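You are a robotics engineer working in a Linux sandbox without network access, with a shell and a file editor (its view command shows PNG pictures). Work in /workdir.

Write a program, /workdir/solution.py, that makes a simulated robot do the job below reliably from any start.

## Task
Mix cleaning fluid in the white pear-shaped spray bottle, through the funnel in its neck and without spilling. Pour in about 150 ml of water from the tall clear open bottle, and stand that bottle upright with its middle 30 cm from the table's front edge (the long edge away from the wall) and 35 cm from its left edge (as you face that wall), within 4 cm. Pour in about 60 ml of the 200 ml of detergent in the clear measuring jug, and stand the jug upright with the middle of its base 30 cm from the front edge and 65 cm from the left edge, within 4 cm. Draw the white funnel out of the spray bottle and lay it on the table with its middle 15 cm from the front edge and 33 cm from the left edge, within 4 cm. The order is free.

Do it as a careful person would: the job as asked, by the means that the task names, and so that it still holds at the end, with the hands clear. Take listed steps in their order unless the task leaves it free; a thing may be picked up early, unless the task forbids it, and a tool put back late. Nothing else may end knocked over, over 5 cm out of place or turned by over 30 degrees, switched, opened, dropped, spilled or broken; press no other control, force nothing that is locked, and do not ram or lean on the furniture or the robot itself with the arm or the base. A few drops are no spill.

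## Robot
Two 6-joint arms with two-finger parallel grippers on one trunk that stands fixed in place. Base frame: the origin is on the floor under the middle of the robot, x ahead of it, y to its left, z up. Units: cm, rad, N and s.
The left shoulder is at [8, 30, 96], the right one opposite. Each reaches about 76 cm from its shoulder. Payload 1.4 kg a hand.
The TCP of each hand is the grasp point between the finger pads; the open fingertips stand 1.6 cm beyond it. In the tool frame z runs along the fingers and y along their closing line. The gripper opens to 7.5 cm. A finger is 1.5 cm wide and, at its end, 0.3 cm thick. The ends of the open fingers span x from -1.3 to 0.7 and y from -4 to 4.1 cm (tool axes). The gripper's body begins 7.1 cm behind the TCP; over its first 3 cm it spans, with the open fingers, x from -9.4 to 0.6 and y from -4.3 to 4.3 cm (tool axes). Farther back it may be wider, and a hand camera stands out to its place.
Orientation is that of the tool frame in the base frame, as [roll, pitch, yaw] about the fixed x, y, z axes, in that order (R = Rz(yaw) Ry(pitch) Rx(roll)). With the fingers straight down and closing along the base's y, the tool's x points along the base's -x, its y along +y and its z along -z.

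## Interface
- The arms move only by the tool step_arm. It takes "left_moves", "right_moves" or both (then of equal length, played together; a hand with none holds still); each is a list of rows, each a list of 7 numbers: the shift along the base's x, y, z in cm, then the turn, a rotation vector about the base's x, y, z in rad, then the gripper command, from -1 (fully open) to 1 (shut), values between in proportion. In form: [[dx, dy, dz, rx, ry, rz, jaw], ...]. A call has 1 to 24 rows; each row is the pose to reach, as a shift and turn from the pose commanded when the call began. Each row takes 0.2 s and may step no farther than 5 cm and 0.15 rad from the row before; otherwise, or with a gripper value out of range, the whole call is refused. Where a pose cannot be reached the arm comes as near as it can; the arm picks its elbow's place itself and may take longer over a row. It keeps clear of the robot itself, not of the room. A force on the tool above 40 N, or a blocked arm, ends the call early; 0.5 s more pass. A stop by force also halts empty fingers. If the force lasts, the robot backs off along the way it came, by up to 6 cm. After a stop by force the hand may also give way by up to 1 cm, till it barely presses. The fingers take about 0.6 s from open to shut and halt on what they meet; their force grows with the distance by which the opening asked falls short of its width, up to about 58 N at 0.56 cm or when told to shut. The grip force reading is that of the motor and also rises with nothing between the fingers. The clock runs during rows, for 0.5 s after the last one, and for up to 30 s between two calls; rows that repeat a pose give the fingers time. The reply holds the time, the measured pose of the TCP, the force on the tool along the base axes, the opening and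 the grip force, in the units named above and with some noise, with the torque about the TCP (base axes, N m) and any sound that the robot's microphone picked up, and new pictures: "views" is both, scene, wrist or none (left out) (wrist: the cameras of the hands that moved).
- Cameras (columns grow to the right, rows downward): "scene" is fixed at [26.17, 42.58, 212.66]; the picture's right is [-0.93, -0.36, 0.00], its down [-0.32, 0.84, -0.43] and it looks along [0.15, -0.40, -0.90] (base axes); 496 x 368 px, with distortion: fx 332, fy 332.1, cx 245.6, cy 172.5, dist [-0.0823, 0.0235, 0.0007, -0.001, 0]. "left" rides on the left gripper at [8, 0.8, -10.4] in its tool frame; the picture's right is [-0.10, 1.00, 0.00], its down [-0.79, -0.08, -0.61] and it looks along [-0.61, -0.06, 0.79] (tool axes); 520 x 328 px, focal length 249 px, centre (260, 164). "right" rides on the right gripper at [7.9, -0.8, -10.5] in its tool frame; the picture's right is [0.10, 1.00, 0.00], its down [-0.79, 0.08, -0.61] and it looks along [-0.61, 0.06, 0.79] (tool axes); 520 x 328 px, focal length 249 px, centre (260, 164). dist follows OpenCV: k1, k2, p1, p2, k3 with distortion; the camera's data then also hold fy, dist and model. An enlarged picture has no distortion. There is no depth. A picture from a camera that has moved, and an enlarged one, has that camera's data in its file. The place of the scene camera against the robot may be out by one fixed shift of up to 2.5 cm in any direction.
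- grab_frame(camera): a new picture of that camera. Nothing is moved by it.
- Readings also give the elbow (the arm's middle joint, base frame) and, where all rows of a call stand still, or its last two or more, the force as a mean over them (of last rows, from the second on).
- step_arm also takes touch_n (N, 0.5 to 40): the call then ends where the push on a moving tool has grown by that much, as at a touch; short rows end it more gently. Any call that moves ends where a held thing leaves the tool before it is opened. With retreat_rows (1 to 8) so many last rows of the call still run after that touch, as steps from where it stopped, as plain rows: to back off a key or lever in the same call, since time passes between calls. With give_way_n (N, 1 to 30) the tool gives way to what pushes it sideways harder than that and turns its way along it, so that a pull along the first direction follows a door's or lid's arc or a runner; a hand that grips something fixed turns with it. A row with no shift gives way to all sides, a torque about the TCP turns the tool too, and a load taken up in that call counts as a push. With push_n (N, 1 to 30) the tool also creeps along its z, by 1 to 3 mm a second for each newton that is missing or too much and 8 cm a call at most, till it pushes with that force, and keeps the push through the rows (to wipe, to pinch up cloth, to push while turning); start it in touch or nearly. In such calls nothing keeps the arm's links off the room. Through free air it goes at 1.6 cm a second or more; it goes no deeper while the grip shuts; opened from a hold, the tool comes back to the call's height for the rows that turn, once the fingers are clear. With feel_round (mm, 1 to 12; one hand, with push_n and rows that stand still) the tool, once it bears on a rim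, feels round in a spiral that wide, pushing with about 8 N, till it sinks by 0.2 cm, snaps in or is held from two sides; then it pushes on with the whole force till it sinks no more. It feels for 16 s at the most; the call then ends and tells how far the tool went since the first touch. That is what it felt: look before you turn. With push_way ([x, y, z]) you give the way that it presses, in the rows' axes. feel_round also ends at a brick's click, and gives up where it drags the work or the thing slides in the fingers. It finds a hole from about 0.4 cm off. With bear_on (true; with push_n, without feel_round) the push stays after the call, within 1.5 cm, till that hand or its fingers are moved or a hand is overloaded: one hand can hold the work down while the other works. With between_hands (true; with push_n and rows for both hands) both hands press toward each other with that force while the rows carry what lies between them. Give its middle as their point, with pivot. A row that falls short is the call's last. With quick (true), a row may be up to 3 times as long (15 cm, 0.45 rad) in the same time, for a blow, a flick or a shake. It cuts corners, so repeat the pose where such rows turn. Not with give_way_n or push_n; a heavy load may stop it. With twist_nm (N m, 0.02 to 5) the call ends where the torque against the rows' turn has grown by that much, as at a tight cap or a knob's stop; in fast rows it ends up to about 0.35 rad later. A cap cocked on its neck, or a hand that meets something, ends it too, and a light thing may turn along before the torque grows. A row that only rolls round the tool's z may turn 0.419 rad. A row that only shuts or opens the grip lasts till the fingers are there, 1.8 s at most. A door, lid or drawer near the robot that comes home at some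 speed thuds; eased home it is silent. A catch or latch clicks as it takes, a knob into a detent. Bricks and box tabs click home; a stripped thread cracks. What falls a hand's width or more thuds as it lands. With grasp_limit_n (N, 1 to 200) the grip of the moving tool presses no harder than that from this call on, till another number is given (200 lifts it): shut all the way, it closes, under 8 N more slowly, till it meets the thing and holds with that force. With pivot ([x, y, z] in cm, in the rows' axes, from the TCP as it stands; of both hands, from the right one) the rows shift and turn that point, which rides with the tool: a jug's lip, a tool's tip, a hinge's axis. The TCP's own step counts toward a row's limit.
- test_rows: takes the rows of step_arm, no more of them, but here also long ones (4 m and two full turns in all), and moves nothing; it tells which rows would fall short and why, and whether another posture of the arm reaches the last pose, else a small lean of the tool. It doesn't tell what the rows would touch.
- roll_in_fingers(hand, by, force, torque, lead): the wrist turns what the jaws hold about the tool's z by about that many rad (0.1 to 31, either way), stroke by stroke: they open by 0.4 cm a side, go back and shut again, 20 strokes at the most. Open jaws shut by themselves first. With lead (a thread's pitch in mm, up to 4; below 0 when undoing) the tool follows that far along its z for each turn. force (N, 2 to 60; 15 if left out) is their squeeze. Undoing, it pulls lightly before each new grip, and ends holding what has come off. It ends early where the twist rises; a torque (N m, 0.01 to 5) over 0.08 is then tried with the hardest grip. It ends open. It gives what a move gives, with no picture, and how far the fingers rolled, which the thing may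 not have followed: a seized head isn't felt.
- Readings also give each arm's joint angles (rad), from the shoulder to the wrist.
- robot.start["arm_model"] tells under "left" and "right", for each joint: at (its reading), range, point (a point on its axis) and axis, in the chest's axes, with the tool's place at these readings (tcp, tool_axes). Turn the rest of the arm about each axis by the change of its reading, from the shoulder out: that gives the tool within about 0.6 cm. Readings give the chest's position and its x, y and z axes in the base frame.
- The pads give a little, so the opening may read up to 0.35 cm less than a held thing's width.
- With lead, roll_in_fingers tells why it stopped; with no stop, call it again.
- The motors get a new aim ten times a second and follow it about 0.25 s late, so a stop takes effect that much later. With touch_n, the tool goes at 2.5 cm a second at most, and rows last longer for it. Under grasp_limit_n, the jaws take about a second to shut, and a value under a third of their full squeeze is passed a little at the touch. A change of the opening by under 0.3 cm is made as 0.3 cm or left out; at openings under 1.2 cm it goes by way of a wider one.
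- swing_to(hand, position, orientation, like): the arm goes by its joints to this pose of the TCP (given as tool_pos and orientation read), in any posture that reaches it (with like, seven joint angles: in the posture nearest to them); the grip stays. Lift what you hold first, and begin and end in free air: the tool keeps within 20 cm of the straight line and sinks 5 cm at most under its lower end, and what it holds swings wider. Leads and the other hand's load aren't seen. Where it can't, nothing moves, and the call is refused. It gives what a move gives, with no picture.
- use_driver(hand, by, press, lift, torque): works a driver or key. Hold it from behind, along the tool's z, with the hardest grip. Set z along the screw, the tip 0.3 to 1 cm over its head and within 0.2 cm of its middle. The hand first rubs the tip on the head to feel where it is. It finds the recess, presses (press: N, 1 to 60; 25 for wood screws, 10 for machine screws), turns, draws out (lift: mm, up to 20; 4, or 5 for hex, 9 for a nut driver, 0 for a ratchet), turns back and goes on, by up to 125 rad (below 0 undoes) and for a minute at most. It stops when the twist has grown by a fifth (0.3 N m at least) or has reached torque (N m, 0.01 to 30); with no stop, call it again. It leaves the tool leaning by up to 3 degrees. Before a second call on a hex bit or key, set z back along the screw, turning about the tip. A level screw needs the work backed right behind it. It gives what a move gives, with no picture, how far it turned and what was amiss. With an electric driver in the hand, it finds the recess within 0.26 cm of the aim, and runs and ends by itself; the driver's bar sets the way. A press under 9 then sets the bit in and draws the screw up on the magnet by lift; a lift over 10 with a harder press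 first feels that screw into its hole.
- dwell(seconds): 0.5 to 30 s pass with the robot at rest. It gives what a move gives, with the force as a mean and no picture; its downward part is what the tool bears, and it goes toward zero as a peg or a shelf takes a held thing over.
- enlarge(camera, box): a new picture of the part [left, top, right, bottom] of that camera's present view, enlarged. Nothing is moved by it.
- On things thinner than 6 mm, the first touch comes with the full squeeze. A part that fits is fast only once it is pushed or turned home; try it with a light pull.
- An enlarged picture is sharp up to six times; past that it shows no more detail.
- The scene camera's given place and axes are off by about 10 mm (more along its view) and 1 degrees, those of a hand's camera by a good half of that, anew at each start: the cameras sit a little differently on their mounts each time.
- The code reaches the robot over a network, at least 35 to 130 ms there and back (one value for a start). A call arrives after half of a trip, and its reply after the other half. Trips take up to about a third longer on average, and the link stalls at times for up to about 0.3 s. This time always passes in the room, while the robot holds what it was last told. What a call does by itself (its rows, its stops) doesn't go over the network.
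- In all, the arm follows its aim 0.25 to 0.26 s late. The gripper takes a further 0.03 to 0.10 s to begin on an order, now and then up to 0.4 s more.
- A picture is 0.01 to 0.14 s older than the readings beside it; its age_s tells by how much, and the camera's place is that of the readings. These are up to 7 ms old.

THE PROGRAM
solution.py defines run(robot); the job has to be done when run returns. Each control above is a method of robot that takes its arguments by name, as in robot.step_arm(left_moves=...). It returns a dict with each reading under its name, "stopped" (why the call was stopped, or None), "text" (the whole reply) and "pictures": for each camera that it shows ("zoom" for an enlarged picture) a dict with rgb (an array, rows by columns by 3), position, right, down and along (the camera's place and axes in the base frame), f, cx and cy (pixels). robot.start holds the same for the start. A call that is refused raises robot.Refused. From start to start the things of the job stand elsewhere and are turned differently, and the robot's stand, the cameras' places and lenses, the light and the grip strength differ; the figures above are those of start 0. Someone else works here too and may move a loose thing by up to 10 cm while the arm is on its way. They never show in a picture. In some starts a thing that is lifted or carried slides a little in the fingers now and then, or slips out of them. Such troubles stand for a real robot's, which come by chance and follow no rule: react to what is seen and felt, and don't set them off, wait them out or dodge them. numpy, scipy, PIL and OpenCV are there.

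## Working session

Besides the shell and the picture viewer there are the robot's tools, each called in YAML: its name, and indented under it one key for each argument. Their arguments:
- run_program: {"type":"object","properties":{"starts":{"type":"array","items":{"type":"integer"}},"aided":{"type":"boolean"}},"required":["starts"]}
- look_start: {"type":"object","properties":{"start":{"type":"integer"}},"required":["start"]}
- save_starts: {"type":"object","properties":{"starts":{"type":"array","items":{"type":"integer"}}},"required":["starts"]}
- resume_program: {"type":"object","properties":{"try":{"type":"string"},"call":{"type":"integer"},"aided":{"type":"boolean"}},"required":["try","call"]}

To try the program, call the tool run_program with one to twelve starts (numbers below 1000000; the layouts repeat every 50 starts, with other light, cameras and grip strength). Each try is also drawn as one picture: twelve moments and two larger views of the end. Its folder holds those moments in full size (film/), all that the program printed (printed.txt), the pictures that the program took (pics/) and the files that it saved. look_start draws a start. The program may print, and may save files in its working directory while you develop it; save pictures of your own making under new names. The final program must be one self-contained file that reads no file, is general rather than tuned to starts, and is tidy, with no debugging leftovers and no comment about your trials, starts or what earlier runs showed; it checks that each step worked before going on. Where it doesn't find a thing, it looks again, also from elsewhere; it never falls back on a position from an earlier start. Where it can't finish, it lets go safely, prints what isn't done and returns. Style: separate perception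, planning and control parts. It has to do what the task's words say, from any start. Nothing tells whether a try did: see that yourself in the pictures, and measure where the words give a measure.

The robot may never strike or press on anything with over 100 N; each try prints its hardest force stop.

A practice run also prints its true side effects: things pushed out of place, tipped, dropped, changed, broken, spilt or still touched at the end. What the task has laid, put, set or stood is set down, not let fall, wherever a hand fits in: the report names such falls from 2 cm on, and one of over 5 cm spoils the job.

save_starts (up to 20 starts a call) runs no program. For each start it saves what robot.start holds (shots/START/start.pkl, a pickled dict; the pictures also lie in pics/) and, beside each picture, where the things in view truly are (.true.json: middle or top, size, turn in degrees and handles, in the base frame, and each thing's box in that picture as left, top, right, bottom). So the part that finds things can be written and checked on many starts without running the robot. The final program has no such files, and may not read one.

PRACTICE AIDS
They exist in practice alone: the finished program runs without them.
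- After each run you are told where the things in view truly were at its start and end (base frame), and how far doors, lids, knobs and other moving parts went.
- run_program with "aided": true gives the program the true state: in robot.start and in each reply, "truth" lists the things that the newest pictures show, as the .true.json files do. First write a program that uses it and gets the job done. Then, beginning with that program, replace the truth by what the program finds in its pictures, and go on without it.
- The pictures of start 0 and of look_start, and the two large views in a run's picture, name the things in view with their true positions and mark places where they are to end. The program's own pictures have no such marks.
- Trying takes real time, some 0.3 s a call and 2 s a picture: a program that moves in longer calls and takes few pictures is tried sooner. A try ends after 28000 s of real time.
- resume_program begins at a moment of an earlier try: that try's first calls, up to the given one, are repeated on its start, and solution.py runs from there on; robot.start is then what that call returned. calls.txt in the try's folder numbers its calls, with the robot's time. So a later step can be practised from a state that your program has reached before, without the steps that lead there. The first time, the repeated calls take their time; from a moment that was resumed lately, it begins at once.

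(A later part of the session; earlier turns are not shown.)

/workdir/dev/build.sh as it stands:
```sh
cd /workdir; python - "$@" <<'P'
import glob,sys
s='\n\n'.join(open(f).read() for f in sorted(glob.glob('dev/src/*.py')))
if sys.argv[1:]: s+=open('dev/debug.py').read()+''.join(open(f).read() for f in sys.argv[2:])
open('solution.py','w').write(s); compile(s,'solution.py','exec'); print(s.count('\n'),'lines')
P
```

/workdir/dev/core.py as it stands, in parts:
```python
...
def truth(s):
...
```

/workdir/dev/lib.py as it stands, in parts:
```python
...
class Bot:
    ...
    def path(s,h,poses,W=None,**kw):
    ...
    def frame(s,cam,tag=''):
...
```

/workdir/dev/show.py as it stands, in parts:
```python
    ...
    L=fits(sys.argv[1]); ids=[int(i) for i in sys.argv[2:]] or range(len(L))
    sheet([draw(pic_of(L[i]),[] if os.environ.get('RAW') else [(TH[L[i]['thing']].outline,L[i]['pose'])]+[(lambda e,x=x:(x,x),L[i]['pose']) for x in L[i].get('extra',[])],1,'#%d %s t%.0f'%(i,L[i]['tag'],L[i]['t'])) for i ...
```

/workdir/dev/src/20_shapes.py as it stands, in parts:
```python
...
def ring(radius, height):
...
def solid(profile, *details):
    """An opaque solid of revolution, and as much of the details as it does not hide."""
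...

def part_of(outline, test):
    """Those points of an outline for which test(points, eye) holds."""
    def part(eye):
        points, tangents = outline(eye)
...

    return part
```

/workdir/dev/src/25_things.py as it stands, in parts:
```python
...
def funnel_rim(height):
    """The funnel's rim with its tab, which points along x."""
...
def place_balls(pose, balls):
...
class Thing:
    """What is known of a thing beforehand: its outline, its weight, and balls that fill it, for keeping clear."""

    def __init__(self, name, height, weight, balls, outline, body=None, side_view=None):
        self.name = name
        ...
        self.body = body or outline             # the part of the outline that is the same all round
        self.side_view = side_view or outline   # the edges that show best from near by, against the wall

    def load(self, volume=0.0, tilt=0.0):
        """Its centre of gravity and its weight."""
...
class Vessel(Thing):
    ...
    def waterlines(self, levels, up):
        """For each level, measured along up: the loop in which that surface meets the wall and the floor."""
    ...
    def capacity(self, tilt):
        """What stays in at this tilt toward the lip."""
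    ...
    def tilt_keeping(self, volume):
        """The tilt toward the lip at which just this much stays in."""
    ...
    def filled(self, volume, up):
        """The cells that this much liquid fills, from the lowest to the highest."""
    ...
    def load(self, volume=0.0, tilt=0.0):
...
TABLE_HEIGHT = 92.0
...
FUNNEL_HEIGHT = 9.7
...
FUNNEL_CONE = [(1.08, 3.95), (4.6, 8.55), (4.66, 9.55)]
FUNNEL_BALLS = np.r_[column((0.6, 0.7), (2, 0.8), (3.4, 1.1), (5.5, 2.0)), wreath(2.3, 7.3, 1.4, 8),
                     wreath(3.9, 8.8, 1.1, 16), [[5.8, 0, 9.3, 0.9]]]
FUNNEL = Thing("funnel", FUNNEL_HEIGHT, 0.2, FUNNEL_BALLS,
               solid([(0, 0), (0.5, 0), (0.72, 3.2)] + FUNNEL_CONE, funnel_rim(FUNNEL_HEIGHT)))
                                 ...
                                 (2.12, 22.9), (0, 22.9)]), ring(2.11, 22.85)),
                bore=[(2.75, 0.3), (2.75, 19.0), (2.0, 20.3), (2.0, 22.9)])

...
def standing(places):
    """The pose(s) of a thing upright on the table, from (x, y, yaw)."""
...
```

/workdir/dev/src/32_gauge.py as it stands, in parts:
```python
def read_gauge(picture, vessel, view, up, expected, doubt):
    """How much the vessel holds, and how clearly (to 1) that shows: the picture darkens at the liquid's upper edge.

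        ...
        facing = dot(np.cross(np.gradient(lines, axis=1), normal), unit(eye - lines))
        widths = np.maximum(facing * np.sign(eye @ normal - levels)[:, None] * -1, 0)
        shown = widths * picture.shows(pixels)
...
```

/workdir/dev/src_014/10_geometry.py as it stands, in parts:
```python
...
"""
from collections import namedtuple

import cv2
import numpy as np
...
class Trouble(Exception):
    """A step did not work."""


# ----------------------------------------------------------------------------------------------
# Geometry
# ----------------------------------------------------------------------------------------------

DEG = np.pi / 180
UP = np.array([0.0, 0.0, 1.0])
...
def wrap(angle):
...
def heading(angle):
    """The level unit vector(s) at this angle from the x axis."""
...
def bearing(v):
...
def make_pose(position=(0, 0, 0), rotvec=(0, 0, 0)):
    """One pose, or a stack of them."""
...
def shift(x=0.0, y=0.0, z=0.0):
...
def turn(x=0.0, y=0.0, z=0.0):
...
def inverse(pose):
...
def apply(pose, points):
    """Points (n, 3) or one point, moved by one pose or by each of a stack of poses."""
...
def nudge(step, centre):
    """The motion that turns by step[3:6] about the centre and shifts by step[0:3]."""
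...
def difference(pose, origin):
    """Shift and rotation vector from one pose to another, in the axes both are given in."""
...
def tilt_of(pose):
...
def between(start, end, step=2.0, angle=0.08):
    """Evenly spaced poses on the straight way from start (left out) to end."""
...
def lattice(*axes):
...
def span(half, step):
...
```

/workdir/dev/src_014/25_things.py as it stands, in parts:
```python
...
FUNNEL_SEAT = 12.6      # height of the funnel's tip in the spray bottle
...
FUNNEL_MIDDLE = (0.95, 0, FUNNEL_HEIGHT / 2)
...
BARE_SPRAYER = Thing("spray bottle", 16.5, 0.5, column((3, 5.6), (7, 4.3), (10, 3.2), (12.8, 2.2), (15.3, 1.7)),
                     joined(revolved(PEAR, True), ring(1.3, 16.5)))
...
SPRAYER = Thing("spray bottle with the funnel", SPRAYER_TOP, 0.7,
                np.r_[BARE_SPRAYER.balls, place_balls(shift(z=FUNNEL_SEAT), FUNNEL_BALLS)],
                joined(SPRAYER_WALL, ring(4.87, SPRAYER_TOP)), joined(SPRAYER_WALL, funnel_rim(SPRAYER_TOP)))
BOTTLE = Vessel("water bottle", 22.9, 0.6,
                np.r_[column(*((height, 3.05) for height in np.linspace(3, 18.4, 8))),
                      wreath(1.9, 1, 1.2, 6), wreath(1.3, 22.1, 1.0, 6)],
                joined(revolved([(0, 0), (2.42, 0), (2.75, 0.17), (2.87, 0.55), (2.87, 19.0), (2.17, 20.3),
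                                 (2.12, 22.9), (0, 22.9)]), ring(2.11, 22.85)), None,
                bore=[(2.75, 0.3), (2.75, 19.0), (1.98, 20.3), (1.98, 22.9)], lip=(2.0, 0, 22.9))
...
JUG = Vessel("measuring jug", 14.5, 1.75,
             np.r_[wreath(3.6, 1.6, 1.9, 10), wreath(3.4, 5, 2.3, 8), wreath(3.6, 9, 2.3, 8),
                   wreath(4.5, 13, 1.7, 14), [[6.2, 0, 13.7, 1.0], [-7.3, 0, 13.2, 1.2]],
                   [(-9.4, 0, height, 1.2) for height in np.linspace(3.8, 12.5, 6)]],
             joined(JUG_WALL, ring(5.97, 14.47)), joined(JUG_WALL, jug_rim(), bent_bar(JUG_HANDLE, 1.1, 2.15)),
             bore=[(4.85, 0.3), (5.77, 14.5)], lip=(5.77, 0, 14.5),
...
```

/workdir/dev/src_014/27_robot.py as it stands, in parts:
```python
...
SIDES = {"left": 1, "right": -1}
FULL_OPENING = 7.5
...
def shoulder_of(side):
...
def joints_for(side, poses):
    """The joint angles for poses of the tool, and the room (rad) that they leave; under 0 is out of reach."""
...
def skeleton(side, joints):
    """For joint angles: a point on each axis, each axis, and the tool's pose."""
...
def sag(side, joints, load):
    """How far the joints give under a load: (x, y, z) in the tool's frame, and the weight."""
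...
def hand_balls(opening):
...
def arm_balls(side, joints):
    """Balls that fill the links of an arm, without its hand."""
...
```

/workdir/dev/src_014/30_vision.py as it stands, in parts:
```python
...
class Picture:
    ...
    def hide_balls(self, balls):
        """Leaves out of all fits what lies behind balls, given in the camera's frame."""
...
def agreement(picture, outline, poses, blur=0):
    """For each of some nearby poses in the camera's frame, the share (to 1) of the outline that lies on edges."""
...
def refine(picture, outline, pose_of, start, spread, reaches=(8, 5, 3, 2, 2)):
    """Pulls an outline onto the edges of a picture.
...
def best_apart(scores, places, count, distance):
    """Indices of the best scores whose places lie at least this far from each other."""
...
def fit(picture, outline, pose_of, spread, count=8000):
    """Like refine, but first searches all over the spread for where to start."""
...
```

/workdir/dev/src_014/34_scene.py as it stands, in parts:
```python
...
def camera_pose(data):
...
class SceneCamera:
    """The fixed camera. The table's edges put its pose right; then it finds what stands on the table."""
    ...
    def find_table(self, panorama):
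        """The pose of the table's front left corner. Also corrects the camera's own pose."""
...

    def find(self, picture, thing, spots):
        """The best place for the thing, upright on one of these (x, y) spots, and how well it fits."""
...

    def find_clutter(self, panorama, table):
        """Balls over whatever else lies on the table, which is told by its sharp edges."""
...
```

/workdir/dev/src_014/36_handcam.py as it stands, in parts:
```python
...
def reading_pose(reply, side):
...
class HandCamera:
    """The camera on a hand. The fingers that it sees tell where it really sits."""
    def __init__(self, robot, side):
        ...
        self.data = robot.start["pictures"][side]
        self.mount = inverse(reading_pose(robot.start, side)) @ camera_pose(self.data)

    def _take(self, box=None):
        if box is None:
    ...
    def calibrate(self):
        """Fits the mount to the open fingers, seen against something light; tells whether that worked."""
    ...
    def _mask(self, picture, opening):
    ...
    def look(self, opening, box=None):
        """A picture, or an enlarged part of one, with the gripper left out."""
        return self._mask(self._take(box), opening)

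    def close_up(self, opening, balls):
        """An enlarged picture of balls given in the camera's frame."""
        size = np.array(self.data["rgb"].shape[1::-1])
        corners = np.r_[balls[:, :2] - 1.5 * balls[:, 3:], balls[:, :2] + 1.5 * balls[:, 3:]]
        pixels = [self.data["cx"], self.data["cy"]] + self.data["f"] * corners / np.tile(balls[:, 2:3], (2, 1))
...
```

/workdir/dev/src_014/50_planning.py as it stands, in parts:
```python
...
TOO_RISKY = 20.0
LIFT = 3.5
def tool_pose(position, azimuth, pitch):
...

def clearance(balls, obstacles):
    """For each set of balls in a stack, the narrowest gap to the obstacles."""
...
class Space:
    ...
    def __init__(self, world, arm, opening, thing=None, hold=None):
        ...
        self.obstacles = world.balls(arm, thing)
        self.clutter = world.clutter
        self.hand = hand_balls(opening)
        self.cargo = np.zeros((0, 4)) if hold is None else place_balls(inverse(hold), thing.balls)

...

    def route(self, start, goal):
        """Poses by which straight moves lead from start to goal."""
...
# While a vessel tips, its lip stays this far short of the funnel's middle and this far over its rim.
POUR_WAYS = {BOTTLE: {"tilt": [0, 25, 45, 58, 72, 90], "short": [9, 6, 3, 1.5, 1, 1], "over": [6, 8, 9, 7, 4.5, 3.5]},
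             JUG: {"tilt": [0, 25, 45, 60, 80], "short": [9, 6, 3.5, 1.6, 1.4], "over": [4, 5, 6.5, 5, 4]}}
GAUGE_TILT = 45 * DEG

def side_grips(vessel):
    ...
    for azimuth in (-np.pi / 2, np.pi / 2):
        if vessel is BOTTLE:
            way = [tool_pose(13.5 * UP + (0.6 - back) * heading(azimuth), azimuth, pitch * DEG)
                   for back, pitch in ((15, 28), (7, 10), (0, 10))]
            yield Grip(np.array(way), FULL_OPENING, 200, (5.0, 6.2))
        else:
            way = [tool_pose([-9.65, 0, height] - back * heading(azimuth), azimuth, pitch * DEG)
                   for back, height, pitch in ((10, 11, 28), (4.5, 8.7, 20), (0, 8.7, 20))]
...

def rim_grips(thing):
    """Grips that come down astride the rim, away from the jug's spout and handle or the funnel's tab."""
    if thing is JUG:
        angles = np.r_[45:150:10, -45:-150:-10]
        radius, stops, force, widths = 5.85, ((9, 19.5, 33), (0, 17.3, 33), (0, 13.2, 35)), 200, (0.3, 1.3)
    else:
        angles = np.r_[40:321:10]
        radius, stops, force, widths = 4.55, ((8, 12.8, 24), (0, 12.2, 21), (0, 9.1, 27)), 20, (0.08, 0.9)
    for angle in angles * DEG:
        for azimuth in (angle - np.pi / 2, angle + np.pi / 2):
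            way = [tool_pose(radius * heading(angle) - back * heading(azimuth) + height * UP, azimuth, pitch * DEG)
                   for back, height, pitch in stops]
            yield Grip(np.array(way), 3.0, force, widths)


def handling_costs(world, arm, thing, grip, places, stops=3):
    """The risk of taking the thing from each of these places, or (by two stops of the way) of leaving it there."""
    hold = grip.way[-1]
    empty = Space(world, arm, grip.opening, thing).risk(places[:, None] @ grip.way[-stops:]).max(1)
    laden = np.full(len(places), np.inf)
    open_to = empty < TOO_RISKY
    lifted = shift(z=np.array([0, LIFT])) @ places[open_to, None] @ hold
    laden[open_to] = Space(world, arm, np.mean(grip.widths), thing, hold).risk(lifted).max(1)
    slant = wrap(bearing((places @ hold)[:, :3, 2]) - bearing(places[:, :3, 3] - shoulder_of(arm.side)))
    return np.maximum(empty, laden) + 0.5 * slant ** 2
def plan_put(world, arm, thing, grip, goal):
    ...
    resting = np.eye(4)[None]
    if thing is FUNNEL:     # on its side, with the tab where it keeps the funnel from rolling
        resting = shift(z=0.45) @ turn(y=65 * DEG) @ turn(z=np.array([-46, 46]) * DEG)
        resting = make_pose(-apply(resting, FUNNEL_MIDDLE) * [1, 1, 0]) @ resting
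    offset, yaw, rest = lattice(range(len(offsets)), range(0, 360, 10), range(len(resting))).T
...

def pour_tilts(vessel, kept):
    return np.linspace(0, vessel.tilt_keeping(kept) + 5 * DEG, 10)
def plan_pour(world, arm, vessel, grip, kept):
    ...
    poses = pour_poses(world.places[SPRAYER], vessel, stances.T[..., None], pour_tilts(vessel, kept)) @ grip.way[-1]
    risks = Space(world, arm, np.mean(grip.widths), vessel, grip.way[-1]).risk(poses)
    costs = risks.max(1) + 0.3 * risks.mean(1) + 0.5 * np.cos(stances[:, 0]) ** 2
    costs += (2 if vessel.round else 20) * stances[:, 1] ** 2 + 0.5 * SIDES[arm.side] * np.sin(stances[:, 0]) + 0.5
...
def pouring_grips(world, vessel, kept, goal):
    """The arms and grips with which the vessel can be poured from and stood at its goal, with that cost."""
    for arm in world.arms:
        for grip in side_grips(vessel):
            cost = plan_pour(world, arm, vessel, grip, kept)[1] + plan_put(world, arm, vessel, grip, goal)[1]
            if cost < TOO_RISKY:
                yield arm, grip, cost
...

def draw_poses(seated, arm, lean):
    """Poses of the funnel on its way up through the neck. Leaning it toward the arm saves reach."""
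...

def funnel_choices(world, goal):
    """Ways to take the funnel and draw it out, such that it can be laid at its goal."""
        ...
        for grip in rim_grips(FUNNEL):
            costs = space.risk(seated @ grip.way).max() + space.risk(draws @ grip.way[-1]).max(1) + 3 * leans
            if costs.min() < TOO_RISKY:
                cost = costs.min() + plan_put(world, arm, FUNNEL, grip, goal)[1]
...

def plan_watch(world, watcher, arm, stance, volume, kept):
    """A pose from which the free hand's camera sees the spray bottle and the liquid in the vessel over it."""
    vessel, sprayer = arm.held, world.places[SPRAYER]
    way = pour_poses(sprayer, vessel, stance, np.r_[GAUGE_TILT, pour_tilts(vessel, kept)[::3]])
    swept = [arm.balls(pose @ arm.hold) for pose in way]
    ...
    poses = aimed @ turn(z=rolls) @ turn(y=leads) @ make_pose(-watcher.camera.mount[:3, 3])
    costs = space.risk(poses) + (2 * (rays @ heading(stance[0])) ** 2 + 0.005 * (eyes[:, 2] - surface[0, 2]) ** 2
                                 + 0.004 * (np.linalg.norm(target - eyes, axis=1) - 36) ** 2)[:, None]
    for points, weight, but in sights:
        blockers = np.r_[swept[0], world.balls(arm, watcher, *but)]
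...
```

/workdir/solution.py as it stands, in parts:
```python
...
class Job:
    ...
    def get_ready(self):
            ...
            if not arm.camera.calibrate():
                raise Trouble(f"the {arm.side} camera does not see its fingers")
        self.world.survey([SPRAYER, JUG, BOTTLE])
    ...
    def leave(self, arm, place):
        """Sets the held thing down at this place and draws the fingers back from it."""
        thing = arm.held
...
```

```bash
cd /workdir && python - <<'P'
def edit(p,*pairs):
    s=open(p).read()
    for a,b in pairs:
        if isinstance(a,tuple):
            i=s.index(a[0]); j=s.index(a[1],i) if a[1] else len(s); s=s[:i]+b+s[j:]
        else:
            assert s.count(a)==1,(p,a,s.count(a)); s=s.replace(a,b)
    open(p,'w').write(s)
open('dev/ed.py','w').write('''def edit(p,*pairs):
    p='/workdir/dev/src/'+p if '/' not in p else p
    s=open(p).read()
    for a,b in pairs:
        if isinstance(a,tuple):
            i=s.index(a[0]); j=s.index(a[1],i) if a[1] else len(s); s=s[:i]+b+s[j:]
        else:
            assert s.count(a)==1,(p,a,s.count(a)); s=s.replace(a,b)
    open(p,'w').write(s)
''')
edit('dev/src/25_things.py',
('body=None, side_view=None):','body=None, side_view=None, rests=(np.eye(4),)):'),
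('''against the wall
''','''against the wall
        self.rests = rests                      # the poses in which it may be found on the table
'''),
(('FUNNEL = Thing(','PEAR ='),'''FUNNEL_LYING = shift(-4.4, 0, 0.45) @ turn(y=65 * DEG)
FUNNEL_UPTURNED = shift(z=FUNNEL_HEIGHT) @ turn(x=np.pi)
FUNNEL_WALL = [(0, 0), (0.5, 0), (0.72, 3.2)] + FUNNEL_CONE
FUNNEL = Thing("funnel", FUNNEL_HEIGHT, 0.2, FUNNEL_BALLS, solid(FUNNEL_WALL, funnel_rim(FUNNEL_HEIGHT)),
               body=solid(FUNNEL_WALL, ring(4.87, FUNNEL_HEIGHT)),
               rests=[*turn(z=np.arange(0, 360, 15) * DEG) @ FUNNEL_LYING, FUNNEL_UPTURNED])

'''),
('bore=[(2.75, 0.3),','bore=[(2.75, 1.5),'))

edit('dev/src/34_scene.py',(('    def find(self','    def find_clutter'),''))
s=open('dev/src/30_vision.py').read()
s+='''

def find_on_table(picture, camera, thing, spots):
    """The best place for the thing, at rest on one of these (x, y) spots, and how well it fits."""
    view, eye = inverse(camera), camera[:3, 3]
    blocks = np.unique((spots - spots.min(0)) // 16, axis=0, return_inverse=True)[1].ravel()
    groups = [shift(*spots[blocks == block].T, TABLE_HEIGHT) @ rest
              for block in range(blocks.max() + 1) for rest in thing.rests]
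    scores = np.concatenate([agreement(picture, thing.body, view @ group, 1.5) for group in groups])
    places = np.concatenate(groups)

    def settle(place, outline, reaches):
        middle = apply(place, thing.middle)
        values, quality = refine(picture, outline, lambda step: view @ nudge(step, middle) @ place,
                                 np.zeros(6), [3, 3, 0.25, 0.6 * DEG, 0.6 * DEG, 20 * DEG], reaches)
        ray = middle + values[:3] - eye
        return nudge(np.r_[values[:3] - ray * values[2] / ray[2], 0, 0, values[5]], middle) @ place, quality

    fits = []
    for index in best_apart(scores, places[:, :3, 3], 8, 1.2):
        place, quality = settle(places[index], thing.body, (6, 4, 2))
        if not thing.round:
            turned = place @ turn(z=np.arange(0, 360, 3) * DEG)
            marks = [agreement(picture, thing.outline, view @ each[None], 1)[0] for each in turned]
            place, quality = settle(turned[np.argmax(marks)], thing.outline, (4, 3, 2))
        fits.append((place, quality))
        if quality > 0.75:
            break
    return max(fits, key=lambda each: each[1])
'''
open('dev/src/30_vision.py','w').write(s)
edit('dev/src/20_shapes.py',(('\n\ndef part_of',None),''))
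edit('dev/src/32_gauge.py',('np.sign(eye @ normal - levels)[:, None] * -1','np.sign(levels - eye @ normal)[:, None]'))
P
cat dev/t_scene.py
```

```text
import sys,time; sys.path.insert(0,'/workdir/dev')
from core import *
class Fake:
    def __init__(s,st,L): s.start=pickle.load(open(f'/workdir/shots/{st}/start.pkl','rb')); s.t=iter([e['pic'] for e in L if e['tag']=='tile'])
    def enlarge(s,**k): return {'pictures':{'zoom':next(s.t)}}
ims=[]
for s,L in logs('010*'):
    t0=time.time(); cam=SceneCamera(Fake(s,L)); pan=cam.panorama(); T=cam.find_table(pan); tr=truth(s); V=inverse(cam.pose)
    et=T[:2,3]-(tr['T'][:2]+[-40.5,60]); out='%2d table err %s q %.2f dz %.1f'%(s,et,agreement(pan,table_outline,(V@T)[None])[0],cam.pose[2,3]-cam.data['position'][2])
    items=[(table_outline,V@T)]
    spots=T[:2,3]+lattice(np.arange(1,50,.5),np.arange(-110,-2,.5))
    for n,th in(('S',SPRAYER),('J',JUG),('W',BOTTLE)):
        p,q=cam.find(pan,th,spots); d=difference(p,tr[n]); out+=' | %s %s %4.0f q %.2f'%(n,d[:2]-et,d[5]/DEG*(n!='W'),q); items.append((th.outline,V@p))
        spots=spots[np.linalg.norm(spots-p[:2,3],axis=1)>7]
        if n!='W': pan.hide_balls(place_balls(V@p,th.balls))
        out+='/%.2f'%cam.find(pan,th,spots)[1]
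    print(out,'%.1fs'%(time.time()-t0)); ims.append(draw(pan,items,1,str(s)))
sheet([ims[i] for i in(0,2)],2,k=.7)
```

```bash
cd /workdir && cat > dev/src/38_world.py <<'P'
# ----------------------------------------------------------------------------------------------
# Perception: where everything is
#
# Places are kept in the scene camera's frame. Each arm has a bias that leads from its readings to
# that frame; it is renewed whenever the hand's camera sees a thing whose place is known.
# ----------------------------------------------------------------------------------------------

# Fits better than these are trusted.
SURE = {SPRAYER: 0.62, BARE_SPRAYER: 0.55, JUG: 0.55, BOTTLE: 0.42, FUNNEL: 0.55}
SURE_FROM_HAND = 0.4


def moved(pose, origin):
    return float(np.linalg.norm(pose[:3, 3] - origin[:3, 3]))


class World:
    """The table, the things on it, and the looks that keep their places up to date."""

    def __init__(self, robot, arms):
        self.scene = SceneCamera(robot)
        self.arms = arms
        self.table = None
        self.places = {}                        # the poses of the things that are not in a hand
        self.clutter = np.zeros((0, 4))
        self.blind_spots = np.zeros((0, 3))     # places from which a hand's camera failed to see

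    def balls(self, *but):
        """Balls that fill the things and the arms, but for those named."""
        places = {**self.places, **{arm.held: arm.held_place for arm in self.arms if arm.held}}
        parts = [place_balls(place, thing.balls) for thing, place in places.items() if thing not in but]
        return np.concatenate([np.zeros((0, 4)), *parts, *(arm.balls() for arm in self.arms if arm not in but)])

    def _hide_others(self, picture, camera, point, *but):
        """Leaves out of the picture whatever is in front of the point."""
        balls = place_balls(inverse(camera), self.balls(*but))
        picture.hide_balls(balls[np.linalg.norm(balls[:, :3], axis=1) < np.linalg.norm(point - camera[:3, 3])])

    def _free_spots(self, thing):
        """All spots on the near part of the table that no other thing takes."""
        spots = apply(self.table, lattice(np.arange(1, 50, 0.5), np.arange(-110, -2, 0.5), [0]))[:, :2]
        for other, place in self.places.items():
            if other is not thing:
                spots = spots[np.linalg.norm(spots - apply(place, other.middle)[:2], axis=1) > 6]
        return spots

    # From the scene camera

    def survey(self, things):
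        """Looks the whole table over for these things; returns those that were not seen."""
        panorama, camera = self.scene.panorama(), self.scene.pose
        if self.table is None:
            self.table, camera = self.scene.find_table(panorama), self.scene.pose
        unseen = []
        for thing in things:
            panorama.hide_balls(place_balls(inverse(camera), self.balls(thing)))
            if not self.refresh(thing, find_on_table(panorama, camera, thing, self._free_spots(thing))[0], [2]):
                unseen.append(thing)
        panorama.hide_balls(place_balls(inverse(camera), self.balls() + [0, 0, 0, 2.5]))
        self.clutter = self.scene.find_clutter(panorama, self.table)
        return unseen

    def refresh(self, thing, guess=None, reaches=(2, 12)):
        """Looks closely for a thing around where it was; tells whether it was seen."""
        guess = self.places[thing] if guess is None else guess
        middle = apply(guess, thing.middle)
        for reach in reaches:
            picture = self.scene.close_up(middle, 14 + reach)
            self._hide_others(picture, self.scene.pose, guess[:3, 3], thing)
            spots = middle[:2] + lattice(span(reach, 0.35), span(reach, 0.35))
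            place, quality = find_on_table(picture, self.scene.pose, thing, spots)
            if quality > SURE[thing]:
                self.places[thing] = make_pose(place[:3, 3] - guess[:3, 3]) @ guess if thing.round else place
                return True
        return False

    def check_still(self):
        """Makes sure that nothing on the table has moved; returns the things that were seen."""
        before = dict(self.places)
        seen = [thing for thing in before if self.refresh(thing)]
        for thing in seen:
            if moved(self.places[thing], before[thing]) > 1.5:
                raise Moved(f"the {thing.name} has moved")
        return seen

    # From the hands

    def search(self, arm, thing):
        """Looks the table over from a hand, which first takes its bearings from what is known."""
        for landmark in set(self.places) - {thing}:
            with suppress(Trouble):
                self.sight(arm, landmark)
        picture = arm.camera.look(arm.opening)
        picture.hide_balls(place_balls(inverse(arm.eye), self.balls(thing, arm)))
        place, quality = find_on_table(picture, arm.eye, thing, self._free_spots(thing))
        if quality > SURE_FROM_HAND + 0.12:
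            self.places[thing] = place
        return quality > SURE_FROM_HAND + 0.12

    def _fit_from(self, arm, thing, pose_of, spread, enlarged):
        """Fits unknowns to what a hand's camera shows of the thing."""
        middle = apply(arm.eye @ pose_of(np.zeros(len(spread))), thing.middle)
        picture = arm.camera.look(arm.opening)
        self._hide_others(picture, arm.eye, middle, thing, arm)
        values, quality = fit(picture, thing.side_view, pose_of, spread)
        if quality < SURE_FROM_HAND:
            self.blind_spots = np.r_[self.blind_spots, [arm.eye[:3, 3]]]
            raise Trouble(f"the {arm.side} hand does not see the {thing.name}")
        if enlarged:
            picture = arm.camera.close_up(arm.opening, place_balls(pose_of(values), thing.balls))
            self._hide_others(picture, arm.eye, middle, thing, arm)
            values, _ = refine(picture, thing.side_view, pose_of, values, spread, (8, 5, 3, 3, 2))
        return values

    def sight(self, arm, thing, enlarged=False):
        """Looks at a thing on the table from the hand; returns how far it was from where the arm expected it."""
        expected = inverse(arm.pose) @ self.places[thing]
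        confirmed = thing in self.check_still()
        place, reading = self.places[thing], arm.reading
        tied = any(each.sighted_at is not None for each in self.arms)
        fresh = arm.sighted_at is not None and moved(reading, arm.sighted_at) < 14
        bias = arm.bias * [1, 1, 1 if fresh else 0.5, 1, 1, 1]
        spread = [1.0 if tied else 2.5] * 2 + [0.4 if fresh else 0.6] + [(1.3 if fresh else 3) * DEG] * 3 + [2 * DEG]

        def pose_of(values):
            hand = nudge(bias + values[..., :6], reading[:3, 3]) @ reading
            return inverse(hand @ arm.camera.mount) @ place @ turn(z=values[..., 6])

        values = self._fit_from(arm, thing, pose_of, spread, enlarged)
        drift = values[:3] * [1, 1, 0] * (tied and not confirmed)
        self.places[thing] = make_pose(-drift) @ place @ turn(z=values[6])
        arm.bias, arm.sighted_at = bias + values[:6] - np.r_[drift, 0, 0, 0], reading
        for other in self.arms:
            if other.sighted_at is None:
                other.bias[:2] = arm.bias[:2]
        surprise = moved(inverse(arm.pose) @ self.places[thing], expected)
        if fresh and surprise > 2.5:
            raise Moved(f"the {thing.name} is not where it was")
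        return surprise

    def sight_held(self, arm, slide=0.8):
        """Looks from the hand at how the thing lies in its fingers; it may have slid this far along its axis."""
        view, hold = inverse(arm.hold @ arm.camera.mount), arm.hold
        values = self._fit_from(arm, arm.held, lambda step: view @ nudge(step, hold[:3, 3]),
                                [0.6, 0.6, slide] + [4 * DEG] * 3, False)
        arm.hold = inverse(nudge(values, hold[:3, 3])) @ hold

    def watch(self, watcher, arm, again):
        """Looks from the other hand at the held thing.

        A first look in a posture puts the arm's bias right; what has changed at the next has slid in the fingers.
        """
        view, place, hand = inverse(watcher.eye), arm.held_place, arm.pose
        values = self._fit_from(watcher, arm.held, lambda step: view @ nudge(step, hand[:3, 3]) @ place,
                                [1.2] * 3 + [4 * DEG] * 3, True)
        if again:
            arm.hold = inverse(nudge(values, hand[:3, 3]) @ place) @ hand
        else:
            arm.bias = arm.bias + values

    @staticmethod
    def gauge(viewer, arm, expected, doubt):
        """What the held vessel holds, by the latest picture of the viewer's camera."""
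        place = arm.held_place
        volume, clearness = read_gauge(viewer.camera.latest, arm.held, inverse(viewer.eye) @ place, place[2, :3],
                                       expected, doubt)
        if clearness < 0.45:
            raise Trouble(f"the level in the {arm.held.name} does not show")
        return volume
P
cat > dev/src/60_control.py <<'P'
# ----------------------------------------------------------------------------------------------
# Control: one arm
# ----------------------------------------------------------------------------------------------


class Arm:
    """One arm. Its joints are soft, so every command leads its goal by what the load will pull it down."""

    ROW_SHIFT, ROW_TURN, ROW_WEIGHT = 3.2, 0.11, 0.9    # the most that one row changes at full pace
    ROWS = 24
    MOST_TRIM = np.array([2.0] * 3 + [0.05] * 3)

    def __init__(self, robot, side):
        self.robot, self.side = robot, side
        self.camera = HandCamera(robot, side)
        self.bias = np.zeros(6)                 # shift and turn of the hand, from its reading to its place
        self.sighted_at = None                  # the reading at which the bias was last found
        self.held = self.grip = None            # the thing in the fingers, and how it was taken
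        self.hold = None                        # the tool's pose in that thing's frame
        self.load = np.zeros(4)                 # centre of gravity in the tool's frame, and weight
        self.trim = np.zeros(6)                 # what is added to the commands against friction
        self.jaw = -1.0
        self._note(robot.start)
        self.goal = self.sent = self.reading    # what the arm should read, and what it was told for that

    def _note(self, reply):
        self.reading = reading_pose(reply, self.side)
        self.opening = reply[self.side + "_gripper_width"]

    def to_place(self, readings):
        return nudge(self.bias, readings[..., :3, 3]) @ readings

    def to_reading(self, poses):
        return nudge(-self.bias, poses[..., :3, 3]) @ poses

    @property
    def pose(self):
        """Where the tool is."""
        return self.to_place(self.reading)

    @property
    def aim(self):
        """Where the tool is meant to be."""
        return self.to_place(self.goal)

    @property
    def eye(self):
        """Where the hand's camera is."""
        return self.pose @ self.camera.mount

    @property
    def held_place(self):
        return self.pose @ inverse(self.hold)

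    def balls(self, pose=None):
        pose = self.pose if pose is None else pose
        links = arm_balls(self.side, joints_for(self.side, self.to_reading(pose))[0]) + np.r_[self.bias[:3], 0]
        return np.r_[place_balls(pose, hand_balls(self.opening)), links]

    def _lead(self, readings, loads):
        joints, room = joints_for(self.side, readings)
        led = skeleton(self.side, joints - sag(self.side, joints, loads))[2]
        led = np.where((room > -0.05)[..., None, None], led, readings)
        return nudge(self.trim, led[..., :3, 3]) @ led

    def _send(self, commands, **options):
        rows = [[*map(float, difference(command, self.sent)), float(self.jaw)] for command in commands]
        try:
            reply = self.robot.step_arm(**{self.side + "_moves": rows}, **options)
        except self.robot.Refused as refusal:
            self.goal = self.reading
            raise Trouble(f"the {self.side} arm refused a move: {refusal}") from None
        self._note(reply)
        self.sent = commands[-1]
        if reply.get("stopped") or "out of reach" in reply["text"]:
            self.wait(1.5)
            self.goal, self.trim = self.reading, np.zeros(6)
            self.sent = self._lead(self.reading, self.load)
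            self._check_held()
            raise Trouble(f"the {self.side} arm stopped: {reply.get('stopped') or 'out of reach'}")
        self._check_held()

    def _check_held(self):
        if self.held and self.opening < self.grip.widths[0]:
            name, self.held, self.load = self.held.name, None, np.zeros(4)
            raise Trouble(f"the {name} slipped out of the {self.side} hand")

    def move(self, poses, pace=1.0, loads=None, trimmed=False):
        """Goes straight through these poses, easing in and out, while the load changes to those given."""
        self.trim = self.trim * trimmed
        knots = np.concatenate([[self.goal], self.to_reading(np.reshape(poses, (-1, 4, 4)))])
        loads = np.r_[[self.load], np.broadcast_to(self.load if loads is None else loads, (len(knots) - 1, 4))]
        steps = np.array([difference(end, start) for start, end in zip(knots, knots[1:])])
        efforts = np.max([np.linalg.norm(steps[:, :3], axis=1) / self.ROW_SHIFT,
                          np.linalg.norm(steps[:, 3:], axis=1) / self.ROW_TURN,
                          np.abs(np.diff(loads[:, 3])) / self.ROW_WEIGHT], 0)
        times = np.r_[0, np.cumsum(efforts / pace + 1e-3)]
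        calls = int(np.ceil(times[-1] / (self.ROWS - 2)))
        count = min(int(np.ceil(times[-1] / calls)) + 2, self.ROWS)
        speeds = np.tile(np.minimum(np.minimum(np.arange(count), np.arange(count)[::-1]) + 1, 3), calls)
        moments = np.minimum(np.cumsum(speeds) / speeds.sum(), 1) * times[-1]
        for part in moments.reshape(calls, count):
            values = np.stack([np.interp(part, times, column) for column in np.c_[knots[:, :3, 3], loads].T], -1)
            goals = make_pose(values[:, :3], Slerp(times, Rotation.from_matrix(knots[:, :3, :3]))(part).as_rotvec())
            self.goal, self.load = goals[-1], values[-1, 3:]
            self._send(self._lead(goals, values[:, 3:]))

    def settle(self, within=0.25):
        """Makes up for what friction has left between the tool and its goal."""
        for _ in range(2):
            miss = difference(self.goal, self.reading)
            if np.linalg.norm(miss[:3]) + 5 * np.linalg.norm(miss[3:]) < within:
                return
            if np.linalg.norm(miss[:3]) > 3.5:
                raise Trouble(f"something holds the {self.side} hand back")
            self.trim = np.clip(self.trim + miss, -self.MOST_TRIM, self.MOST_TRIM)
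            self._send(between(self.sent, self._lead(self.goal, self.load)))

    def wait(self, seconds):
        self._note(self.robot.dwell(seconds=seconds))

    def set_opening(self, opening):
        """The fingers take this opening during the next move."""
        self.jaw = 1 - 2 * opening / FULL_OPENING

    def shut(self, thing, grip, place):
        self.set_opening(0)
        self._send([self.sent] * 3, grasp_limit_n=grip.force)
        if not grip.widths[0] < self.opening < grip.widths[1]:
            raise Trouble(f"the fingers missed the {thing.name}")
        self.held, self.grip, self.hold = thing, grip, inverse(place) @ self.pose

    def let_go(self, opening):
        self.held = None
        self.set_opening(opening)
        self._send([self.sent] * 2)

    def burden(self, volume=0.0, tilt=0.0):
        """The load that the held thing makes."""
        return place_balls(inverse(self.hold), self.held.load(volume, tilt)[None])[0]

    def present_grip(self):
        """The grip, put right for how the thing lies in the fingers now."""
        return self.grip._replace(way=self.hold @ inverse(self.grip.way[-1]) @ self.grip.way)
P
cat > dev/src/70_handling.py <<'P'
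# ----------------------------------------------------------------------------------------------
# Control: taking, leaving and pouring
# ----------------------------------------------------------------------------------------------


class Hands:
    """What the two arms do among the things on the table."""

    def __init__(self, robot):
        self.arms = [Arm(robot, side) for side in SIDES]
        self.world = World(robot, self.arms)

    def other(self, arm):
        return self.arms[arm is self.arms[0]]

    def get_ready(self):
        """Brings the hands out of the scene camera's view and finds where their cameras sit."""
        for arm in self.arms:
            start = arm.aim[:3, 3]
            arm.move([tool_pose(start + 3 * UP, bearing(start - shoulder_of(arm.side)), 60 * DEG), rest_pose(arm.side)])
            for swivel in (-15, 15, 0):
                if arm.camera.calibrate():
                    break
                arm.move(rest_pose(arm.side) @ turn(x=swivel * DEG))
            else:
                raise Trouble(f"the {arm.side} camera does not see its fingers")

    def travel(self, arm, goal):
        space = Space(self.world, arm, arm.opening, arm.held, arm.hold)
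        arm.move(space.route(arm.aim, goal), 0.6 if arm.held else 1.0)

    def park(self, arm):
        rest = arm.to_place(rest_pose(arm.side))
        if moved(arm.aim, rest) > 1:
            self.travel(arm, rest)

    def locate(self, thing):
        """Makes sure where a thing is: where it was, else anywhere on the table, else as seen from a hand."""
        world = self.world
        if thing in world.places and world.refresh(thing):
            return
        for arm in self.arms:
            self.park(arm)
        if thing in world.places and world.refresh(thing) or not world.survey([thing]):
            return
        for arm in self.arms:
            arm.set_opening(FULL_OPENING)
            self.travel(arm, lookout_pose(arm.side, world.table))
            found = world.search(arm, thing)
            self.park(arm)
            if found:
                return
        raise Trouble(f"the {thing.name} was not found")

    def take(self, thing, choice, stand=None):
        """Takes the thing as chosen and returns where it was. If it sits in a stand, the two are seen as one."""
        world, arm, grip, stand = self.world, choice.arm, choice.grip, stand or thing
        seat = inverse(world.places[stand]) @ choice.place
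        self.park(self.other(arm))
        arm.set_opening(grip.opening)
        self.travel(arm, choice.place @ grip.way[0])
        world.sight(arm, stand)
        trail = [arm.goal]
        try:
            for look in range(3):
                arm.move(world.places[stand] @ seat @ grip.way[1], 0.7, trimmed=look > 0)
                arm.settle()
                if world.sight(arm, stand) < 0.4:
                    break
            place = world.places[stand] @ seat
            trail.insert(0, arm.goal)
            arm.move(place @ grip.way[1:], 0.4, trimmed=True)
            arm.settle()
            world.check_still()
            arm.shut(thing, grip, place)
        except Trouble:
            arm.let_go(grip.opening)
            arm.move(arm.to_place(np.array(trail)), 0.4)
            raise
        del world.places[stand]
        return place

    def check_hold(self, arm):
        """Looks whether the held thing has slid. Where it shows too faintly, it is taken to lie as before."""
        with suppress(Trouble):
            self.world.sight_held(arm)

    def lift(self, arm, volume=0.0):
        arm.move(shift(z=np.array([0.3, LIFT])) @ arm.aim, 0.6, arm.burden(volume))
        arm.settle(0.8)
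        self.check_hold(arm)

    def leave(self, arm, place):
        """Sets the held thing down at this place and draws the fingers back from it."""
        self.travel(arm, shift(z=LIFT) @ place @ arm.hold)
        self.check_hold(arm)
        self.world.check_still()
        arm.move(shift(z=1.5) @ place @ arm.hold, 0.4)
        arm.settle(0.5)
        arm.move(shift(z=np.array([-0.4, -0.3])) @ place @ arm.hold, 0.3, [arm.load, arm.load * [1, 1, 1, 0]], True)
        away = place @ arm.present_grip().way[1]
        self.world.places[arm.held] = place
        arm.let_go(arm.grip.opening)
        arm.move(away, 0.4)

    def put(self, arm, goal):
        self.check_hold(arm)
        place, cost = plan_put(self.world, arm, arm.held, arm.present_grip(), goal)
        if not cost < 2 * TOO_RISKY:
            raise Trouble(f"there is no room to put the {arm.held.name} down")
        self.leave(arm, place)


class Pour:
    """Tips the vessel in one hand over the funnel, a part of the dose at a time, while the other hand watches."""

    FLOW_TIME = 6.0

    def __init__(self, hands, arm, dose):
        self.hands, self.world, self.dose = hands, hands.world, dose
        self.arm, self.watcher, self.vessel = arm, hands.other(arm), arm.held
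        self.stance = None
        self.tilt = 0.0

    def run(self):
        hands, world, arm, dose = self.hands, self.world, self.arm, self.dose
        hands.park(self.watcher)
        world.check_still()
        self.stance, cost = plan_pour(world, arm, self.vessel, arm.present_grip(), dose.kept)
        if not cost < 2 * TOO_RISKY:
            raise Trouble(f"there is no room to pour from the {self.vessel.name}")
        hands.travel(arm, self._hand_at(0.0))
        hands.travel(self.watcher, plan_watch(world, self.watcher, arm, self.stance, dose.volume, dose.kept))
        hands.check_hold(arm)
        bias = arm.bias
        self._tip(WATCH_TILT, 0.6)
        self._look(again=False)
        dose.note_level(self._measure(dose.volume, 0.3 * dose.amount))
        for _ in range(9):
            if dose.done:
                break
            tilt = self._trickle()
            self._look(again=True)
            dose.note_pour(tilt, self._measure(dose.left_at(tilt), 0.25 * dose.amount))
        self._tip(0.0, 0.6)
        arm.bias = (arm.bias + bias) / 2
        hands.park(self.watcher)
        if not dose.done:
            raise Trouble(f"too little runs out of the {self.vessel.name}")

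    def _hand_at(self, tilts):
        return pour_poses(self.world.places[SPRAYER], self.vessel, self.stance, tilts) @ self.arm.hold

    def _tip(self, tilt, pace, trimmed=False):
        """Tips the vessel to this tilt, allowing for the weight that runs out."""
        tilts = np.linspace(self.tilt, tilt, 10)
        loads = [self.arm.burden(self.dose.left_at(max(each, self.tilt)), each) for each in tilts]
        self.arm.move(self._hand_at(tilts), pace, loads, trimmed)
        self.tilt = tilt

    def _look(self, again):
        self.world.sight(self.watcher, SPRAYER, enlarged=True)
        self.world.watch(self.watcher, self.arm, again)

    def _measure(self, expected, doubt):
        """The detergent shows to the watcher; water only to a camera that looks up at its surface from near by."""
        if self.vessel is JUG:
            return self.world.gauge(self.watcher, self.arm, expected, doubt)
        self._tip(0.0, 0.6)
        self.arm.move(gauge_pose(self._hand_at(0.0)), 0.5)
        self.arm.wait(1.0)
        self.world.sight_held(self.arm, slide=0.02)
        return self.world.gauge(self.arm, self.arm, expected, doubt)

    def _trickle(self):
        """Lets the next part of the dose run out; returns the tilt at which it did."""
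        if self.tilt < WATCH_TILT:
            self._tip(WATCH_TILT, 0.6)
            self._look(again=True)
        try:
            self._tip(self.dose.brink - 4 * DEG, 0.4)
            self.arm.settle()
            self._tip(self.dose.next_tilt, 0.12, trimmed=True)
            self.arm.wait(self.FLOW_TIME)
            return tilt_of(self.arm.held_place)
        finally:
            if self.arm.held:
                self.tilt = tilt_of(self.arm.aim @ inverse(self.arm.hold))
                self._tip(WATCH_TILT, 0.5, trimmed=True)
P
cat > dev/src/80_job.py <<'P'
# ----------------------------------------------------------------------------------------------
# The job
# ----------------------------------------------------------------------------------------------

GOALS = {BOTTLE: (30, 35), JUG: (30, 65), FUNNEL: (15, 33)}     # from the table's front and left edges
NEAR_ENOUGH = 3.2
TRIES = 5


class Job:
    """The steps in their order, each tried again from what is seen until it has worked."""

    def __init__(self, robot):
        self.hands = Hands(robot)
        self.world = self.hands.world
        self.doses = {BOTTLE: Dose(BOTTLE, "water", 150, 270), JUG: Dose(JUG, "detergent", 60, 200)}
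        self.origins = {}       # where each thing was last taken from
        self.placed = set()     # the things that were seen at their goals

    def goal(self, thing):
        front, left = GOALS[thing]
        return apply(self.world.table, (front, -left, 0))

    def undone(self):
        return ([f"pouring the {dose.name}" for dose in self.doses.values() if not dose.done]
                + [f"putting the {thing.name} in its place" for thing in GOALS if thing not in self.placed])

    def due(self):
        """The things that there is something to do with now."""
        vessels = [vessel for vessel, dose in self.doses.items() if not dose.done or vessel not in self.placed]
        poured = all(dose.done for dose in self.doses.values())
        return vessels + [FUNNEL] * (poured and FUNNEL not in self.placed)

    def carry_out(self):
        self.hands.get_ready()
        for thing in self.world.survey([SPRAYER, JUG, BOTTLE]):
            self.hands.locate(thing)
        failures = dict.fromkeys(GOALS, 0)
        while self.due():
            thing = min(self.due(), key=lambda each: failures[each] // 2)
            if failures[thing] >= TRIES:
                raise Trouble(f"the {thing.name} could not be dealt with")
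            try:
                self.serve(thing)
            except Trouble as trouble:
                print(f"Trying again, as {trouble}.")
                failures[thing] += 1
                self.free_hands()
            if not self.due():
                self.free_hands()
                for each in GOALS:
                    self.check_place(each)

    def serve(self, thing):
        """Does what is left to do with one thing."""
        self.placed.discard(thing)
        arm = self.fetch_funnel() if thing is FUNNEL else self.fetch_vessel(thing)
        if thing in self.doses and not self.doses[thing].done:
            despite_moves(lambda: Pour(self.hands, arm, self.doses[thing]).run())
        despite_moves(lambda: self.hands.put(arm, self.goal(thing)))
        self.hands.park(arm)
        if not self.check_place(thing):
            raise Trouble(f"the {thing.name} is off its place")

    def check_place(self, thing):
        self.placed.discard(thing)
        self.hands.locate(thing)
        middle = apply(self.world.places[thing], FUNNEL_MIDDLE if thing is FUNNEL else thing.middle)
        if np.linalg.norm((middle - self.goal(thing))[:2]) < NEAR_ENOUGH:
            self.placed.add(thing)
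        return thing in self.placed

    def fetch_vessel(self, vessel):
        """Lifts the vessel with a grip fit for pouring, after turning it where that is needed; returns the arm."""
        hands, dose = self.hands, self.doses[vessel]
        for _ in range(4):
            hands.locate(vessel)
            choice = plan_vessel(self.world, vessel, None if dose.done else dose.kept, self.goal(vessel))
            self.origins[vessel] = hands.take(vessel, choice)[:3, 3]
            hands.lift(choice.arm, dose.volume)
            if choice.target is None:
                return choice.arm
            hands.leave(choice.arm, choice.target)
        raise Trouble(f"the {vessel.name} does not come round")

    def fetch_funnel(self):
        """Draws the funnel out of the spray bottle, or lifts it from the table; returns the arm."""
        hands, world = self.hands, self.world
        if SPRAYER not in world.places and world.refresh(SPRAYER, world.places[BARE_SPRAYER], [2]):
            del world.places[BARE_SPRAYER]
        if SPRAYER in world.places:
            hands.locate(SPRAYER)
            choice = cheapest(draw_choices(world, self.goal(FUNNEL)), "draw the funnel")
            place = hands.take(FUNNEL, choice, SPRAYER)
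            world.places[BARE_SPRAYER] = place @ shift(z=-FUNNEL_SEAT)
            choice.arm.move(draw_poses(place, choice.arm, choice.target) @ choice.arm.hold, 0.3, choice.arm.burden())
            choice.arm.settle(0.8)
        else:
            hands.locate(FUNNEL)
            choice = cheapest(pick_up_choices(world, self.goal(FUNNEL)), "pick the funnel up")
            self.origins[FUNNEL] = apply(hands.take(FUNNEL, choice), FUNNEL_MIDDLE)
            hands.lift(choice.arm)
        return choice.arm

    def free_hands(self):
        """Puts down what a hand holds, at its goal, where it came from or wherever there is room; parks the arms."""
        for arm in sorted(self.hands.arms, key=lambda each: each.held is not None):
            if arm.held:
                spares = apply(self.world.table, lattice([12, 22], np.arange(-15, -90, -15), [0]))
                for spot in [self.origins.get(arm.held, self.goal(arm.held)), self.goal(arm.held), *spares]:
                    if arm.held:
                        with suppress(Trouble):
                            self.hands.put(arm, spot)
            with suppress(Trouble):
                self.hands.park(arm)


def despite_moves(step):
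    """Does a step, and does it anew when a thing is found to have moved."""
    for _ in range(3):
        with suppress(Moved):
            return step()
    return step()


def run(robot):
    job = Job(robot)
    try:
        job.carry_out()
    except Trouble as trouble:
        print(f"Giving up, as {trouble}.")
        job.free_hands()
    for dose in job.doses.values():
        print(f"Poured about {dose.poured:.0f} ml of {dose.name}.")
    print("Not done: " + ", ".join(job.undone()) + "." if job.undone() else "All done.")
P
python - <<'P'
import sys; sys.path.insert(0,'/workdir/dev')
from ed import edit
edit('10_geometry.py',('from collections import namedtuple\n','from collections import namedtuple\nfrom contextlib import suppress\n'),
('''    """A step did not work."""
''','''    """A step did not work."""


class Moved(Trouble):
    """A thing is no longer where a step was planned for."""
'''))
edit('36_handcam.py',('''@ camera_pose(self.data)
''','''@ camera_pose(self.data)
        self.latest = None
'''),('''        return self._mask(self._take(box), opening)
''','''        self.latest = self._mask(self._take(box), opening)
        return self.latest
'''),
('''        corners = np.r_[balls[:, :2] - 1.5 * balls[:, 3:], balls[:, :2] + 1.5 * balls[:, 3:]]''',
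'''        reaches = 1.3 * balls[:, 3:] + 0.8
        corners = np.r_[balls[:, :2] - reaches, balls[:, :2] + reaches]'''))
edit('50_planning.py',
('''def clearance(''','''def lookout_pose(side, table):
    """A pose from which the hand's camera overlooks the table."""
    position = np.array([24, 28 * SIDES[side], 112.0])
    azimuth = bearing(apply(table, (25, -50, 0)) - position)
    return tool_pose(position + 6 * heading(azimuth), np.clip(azimuth, -40 * DEG, 40 * DEG), 55 * DEG)


def clearance('''),
('''        self.clutter = world.clutter
''','''        self.clutter, self.blind_spots = world.clutter, world.blind_spots
'''),
('np.zeros((0, 4)) if hold is None else place_balls(inverse(hold), thing.balls)','place_balls(inverse(hold), thing.balls) if thing and hold is not None else np.zeros((0, 4))'),
('''    def route(self''','''    def blindness(self, poses):
        """For each pose of the tool, a cost if the camera has failed to see from about there."""
        eyes = (poses @ self.arm.camera.mount)[..., None, :3, 3]
        return 6.0 * (np.linalg.norm(eyes - self.blind_spots, axis=-1) < 6).sum(-1)

    def route(self'''),
('"short": [9, 6, 3, 1.5, 1, 1]','"short": [11, 6.5, 3, 1.5, 1, 1]'),
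('"short": [9, 6, 3.5, 1.6, 1.4]','"short": [10.5, 6.5, 3.5, 1.6, 1.4]'),
('GAUGE_TILT = 45','WATCH_TILT = 45'),('np.r_[GAUGE_TILT,','np.r_[WATCH_TILT,'),
('''            way = [tool_pose(13.5 * UP + (0.6 - back) * heading(azimuth), azimuth, pitch * DEG)
                   for back, pitch in ((15, 28), (7, 10), (0, 10))]''','''            way = [tool_pose(height * UP - back * heading(azimuth), azimuth, pitch * DEG)
                   for back, height, pitch in ((14.5, 13.5, 28), (6.5, 11.8, 10), (-0.6, 11.2, 10))]'''),
('[-9.65, 0, height]','[-9.55, 0, height]'),
(('def rim_grips','def handling_costs'),'''def rim_grips(thing):
    """Grips that come down astride the rim, away from the jug's spout and handle or the funnel's tab."""
    if thing is JUG:
        angles, radius, force, widths = np.r_[45:150:10, -45:-150:-10], 5.85, 200, (0.15, 1.3)
        ways = [((9, 19.5, 33), (-0.3, 17.3, 33), (-0.3, 13.2, 35))]
    else:
        angles, radius, force, widths = np.r_[40:321:10], 4.5, 20, (0.08, 1.1)
        ways = [((8, 12.8, 24), (0, 12.2, 21), (0, 9.5, 27)), ((8, 12.4, 17), (0, 11.9, 14), (0, 9.4, 20))]
    for angle, quarter in lattice(angles, [-90, 90]) * DEG:
        for stops in ways:
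            way = [tool_pose(radius * heading(angle) - back * heading(angle + quarter) + height * UP,
                             angle + quarter, pitch * DEG) for back, height, pitch in stops]
            yield Grip(np.array(way), 3.0, force, widths)


def stem_grips():
    """Grips for a funnel that stands on its mouth."""
    for azimuth in np.arange(0, 360, 15) * DEG:
        way = [tool_pose(height * UP - back * heading(azimuth), azimuth, 35 * DEG)
               for back, height in ((10, 12), (4, 9), (0, 7.8))]
        yield Grip(inverse(FUNNEL_UPTURNED) @ np.array(way), 4.0, 20, (0.5, 1.8))


'''),
('''    empty = Space(world, arm, grip.opening, thing).risk(places[:, None] @ grip.way[-stops:]).max(1)
''','''    space, ways = Space(world, arm, grip.opening, thing), places[:, None] @ grip.way[-stops:]
    empty = space.risk(ways).max(1) + space.blindness(ways[:, :2]).max(1) * (stops > 2)
'''),
('''    if thing is FUNNEL:     # on its side, with the tab where it keeps the funnel from rolling
        resting = shift(z=0.45) @ turn(y=65 * DEG) @ turn(z=np.array([-46, 46]) * DEG)
''','''    if thing is FUNNEL:     # on its side, with the tab where it keeps the funnel from rolling, or on its mouth
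        resting = np.r_[FUNNEL_LYING @ turn(z=np.array([-46, 46]) * DEG), [FUNNEL_UPTURNED]]
'''),
('''def pour_tilts(''','''def gauge_pose(upright):
    """The hand leans the upright bottle toward its camera, which then sees the water's surface from below."""
    return upright @ turn(y=-15 * DEG)


def pour_tilts('''),
('''    risks = Space(world, arm, np.mean(grip.widths), vessel, grip.way[-1]).risk(poses)
''','''    if vessel is BOTTLE:
        poses = np.concatenate([poses, gauge_pose(poses[:, :1])], 1)
    risks = Space(world, arm, np.mean(grip.widths), vessel, grip.way[-1]).risk(poses)
'''),
('''    """The arms and grips with which the vessel can be poured from and stood at its goal, with that cost."""''',
'''    """The arms and grips with which the vessel can be poured from (if kept is given) and stood at its goal."""'''),
('''            cost = plan_pour(world, arm, vessel, grip, kept)[1] + plan_put(world, arm, vessel, grip, goal)[1]
''','''            cost = plan_put(world, arm, vessel, grip, goal)[1]
            if kept is not None:
                cost += plan_pour(world, arm, vessel, grip, kept)[1]
'''),
('''def draw_poses(''','''def plan_vessel(world, vessel, kept, goal):
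    """How to take the vessel. Where the choice has a target, it is only to be stood there for a better grip."""
    grips = list(pouring_grips(world, vessel, kept, goal))
    choices = list(pick_choices(world, vessel, grips))
    easy = min((cost for _, _, cost in grips), default=0) + 3
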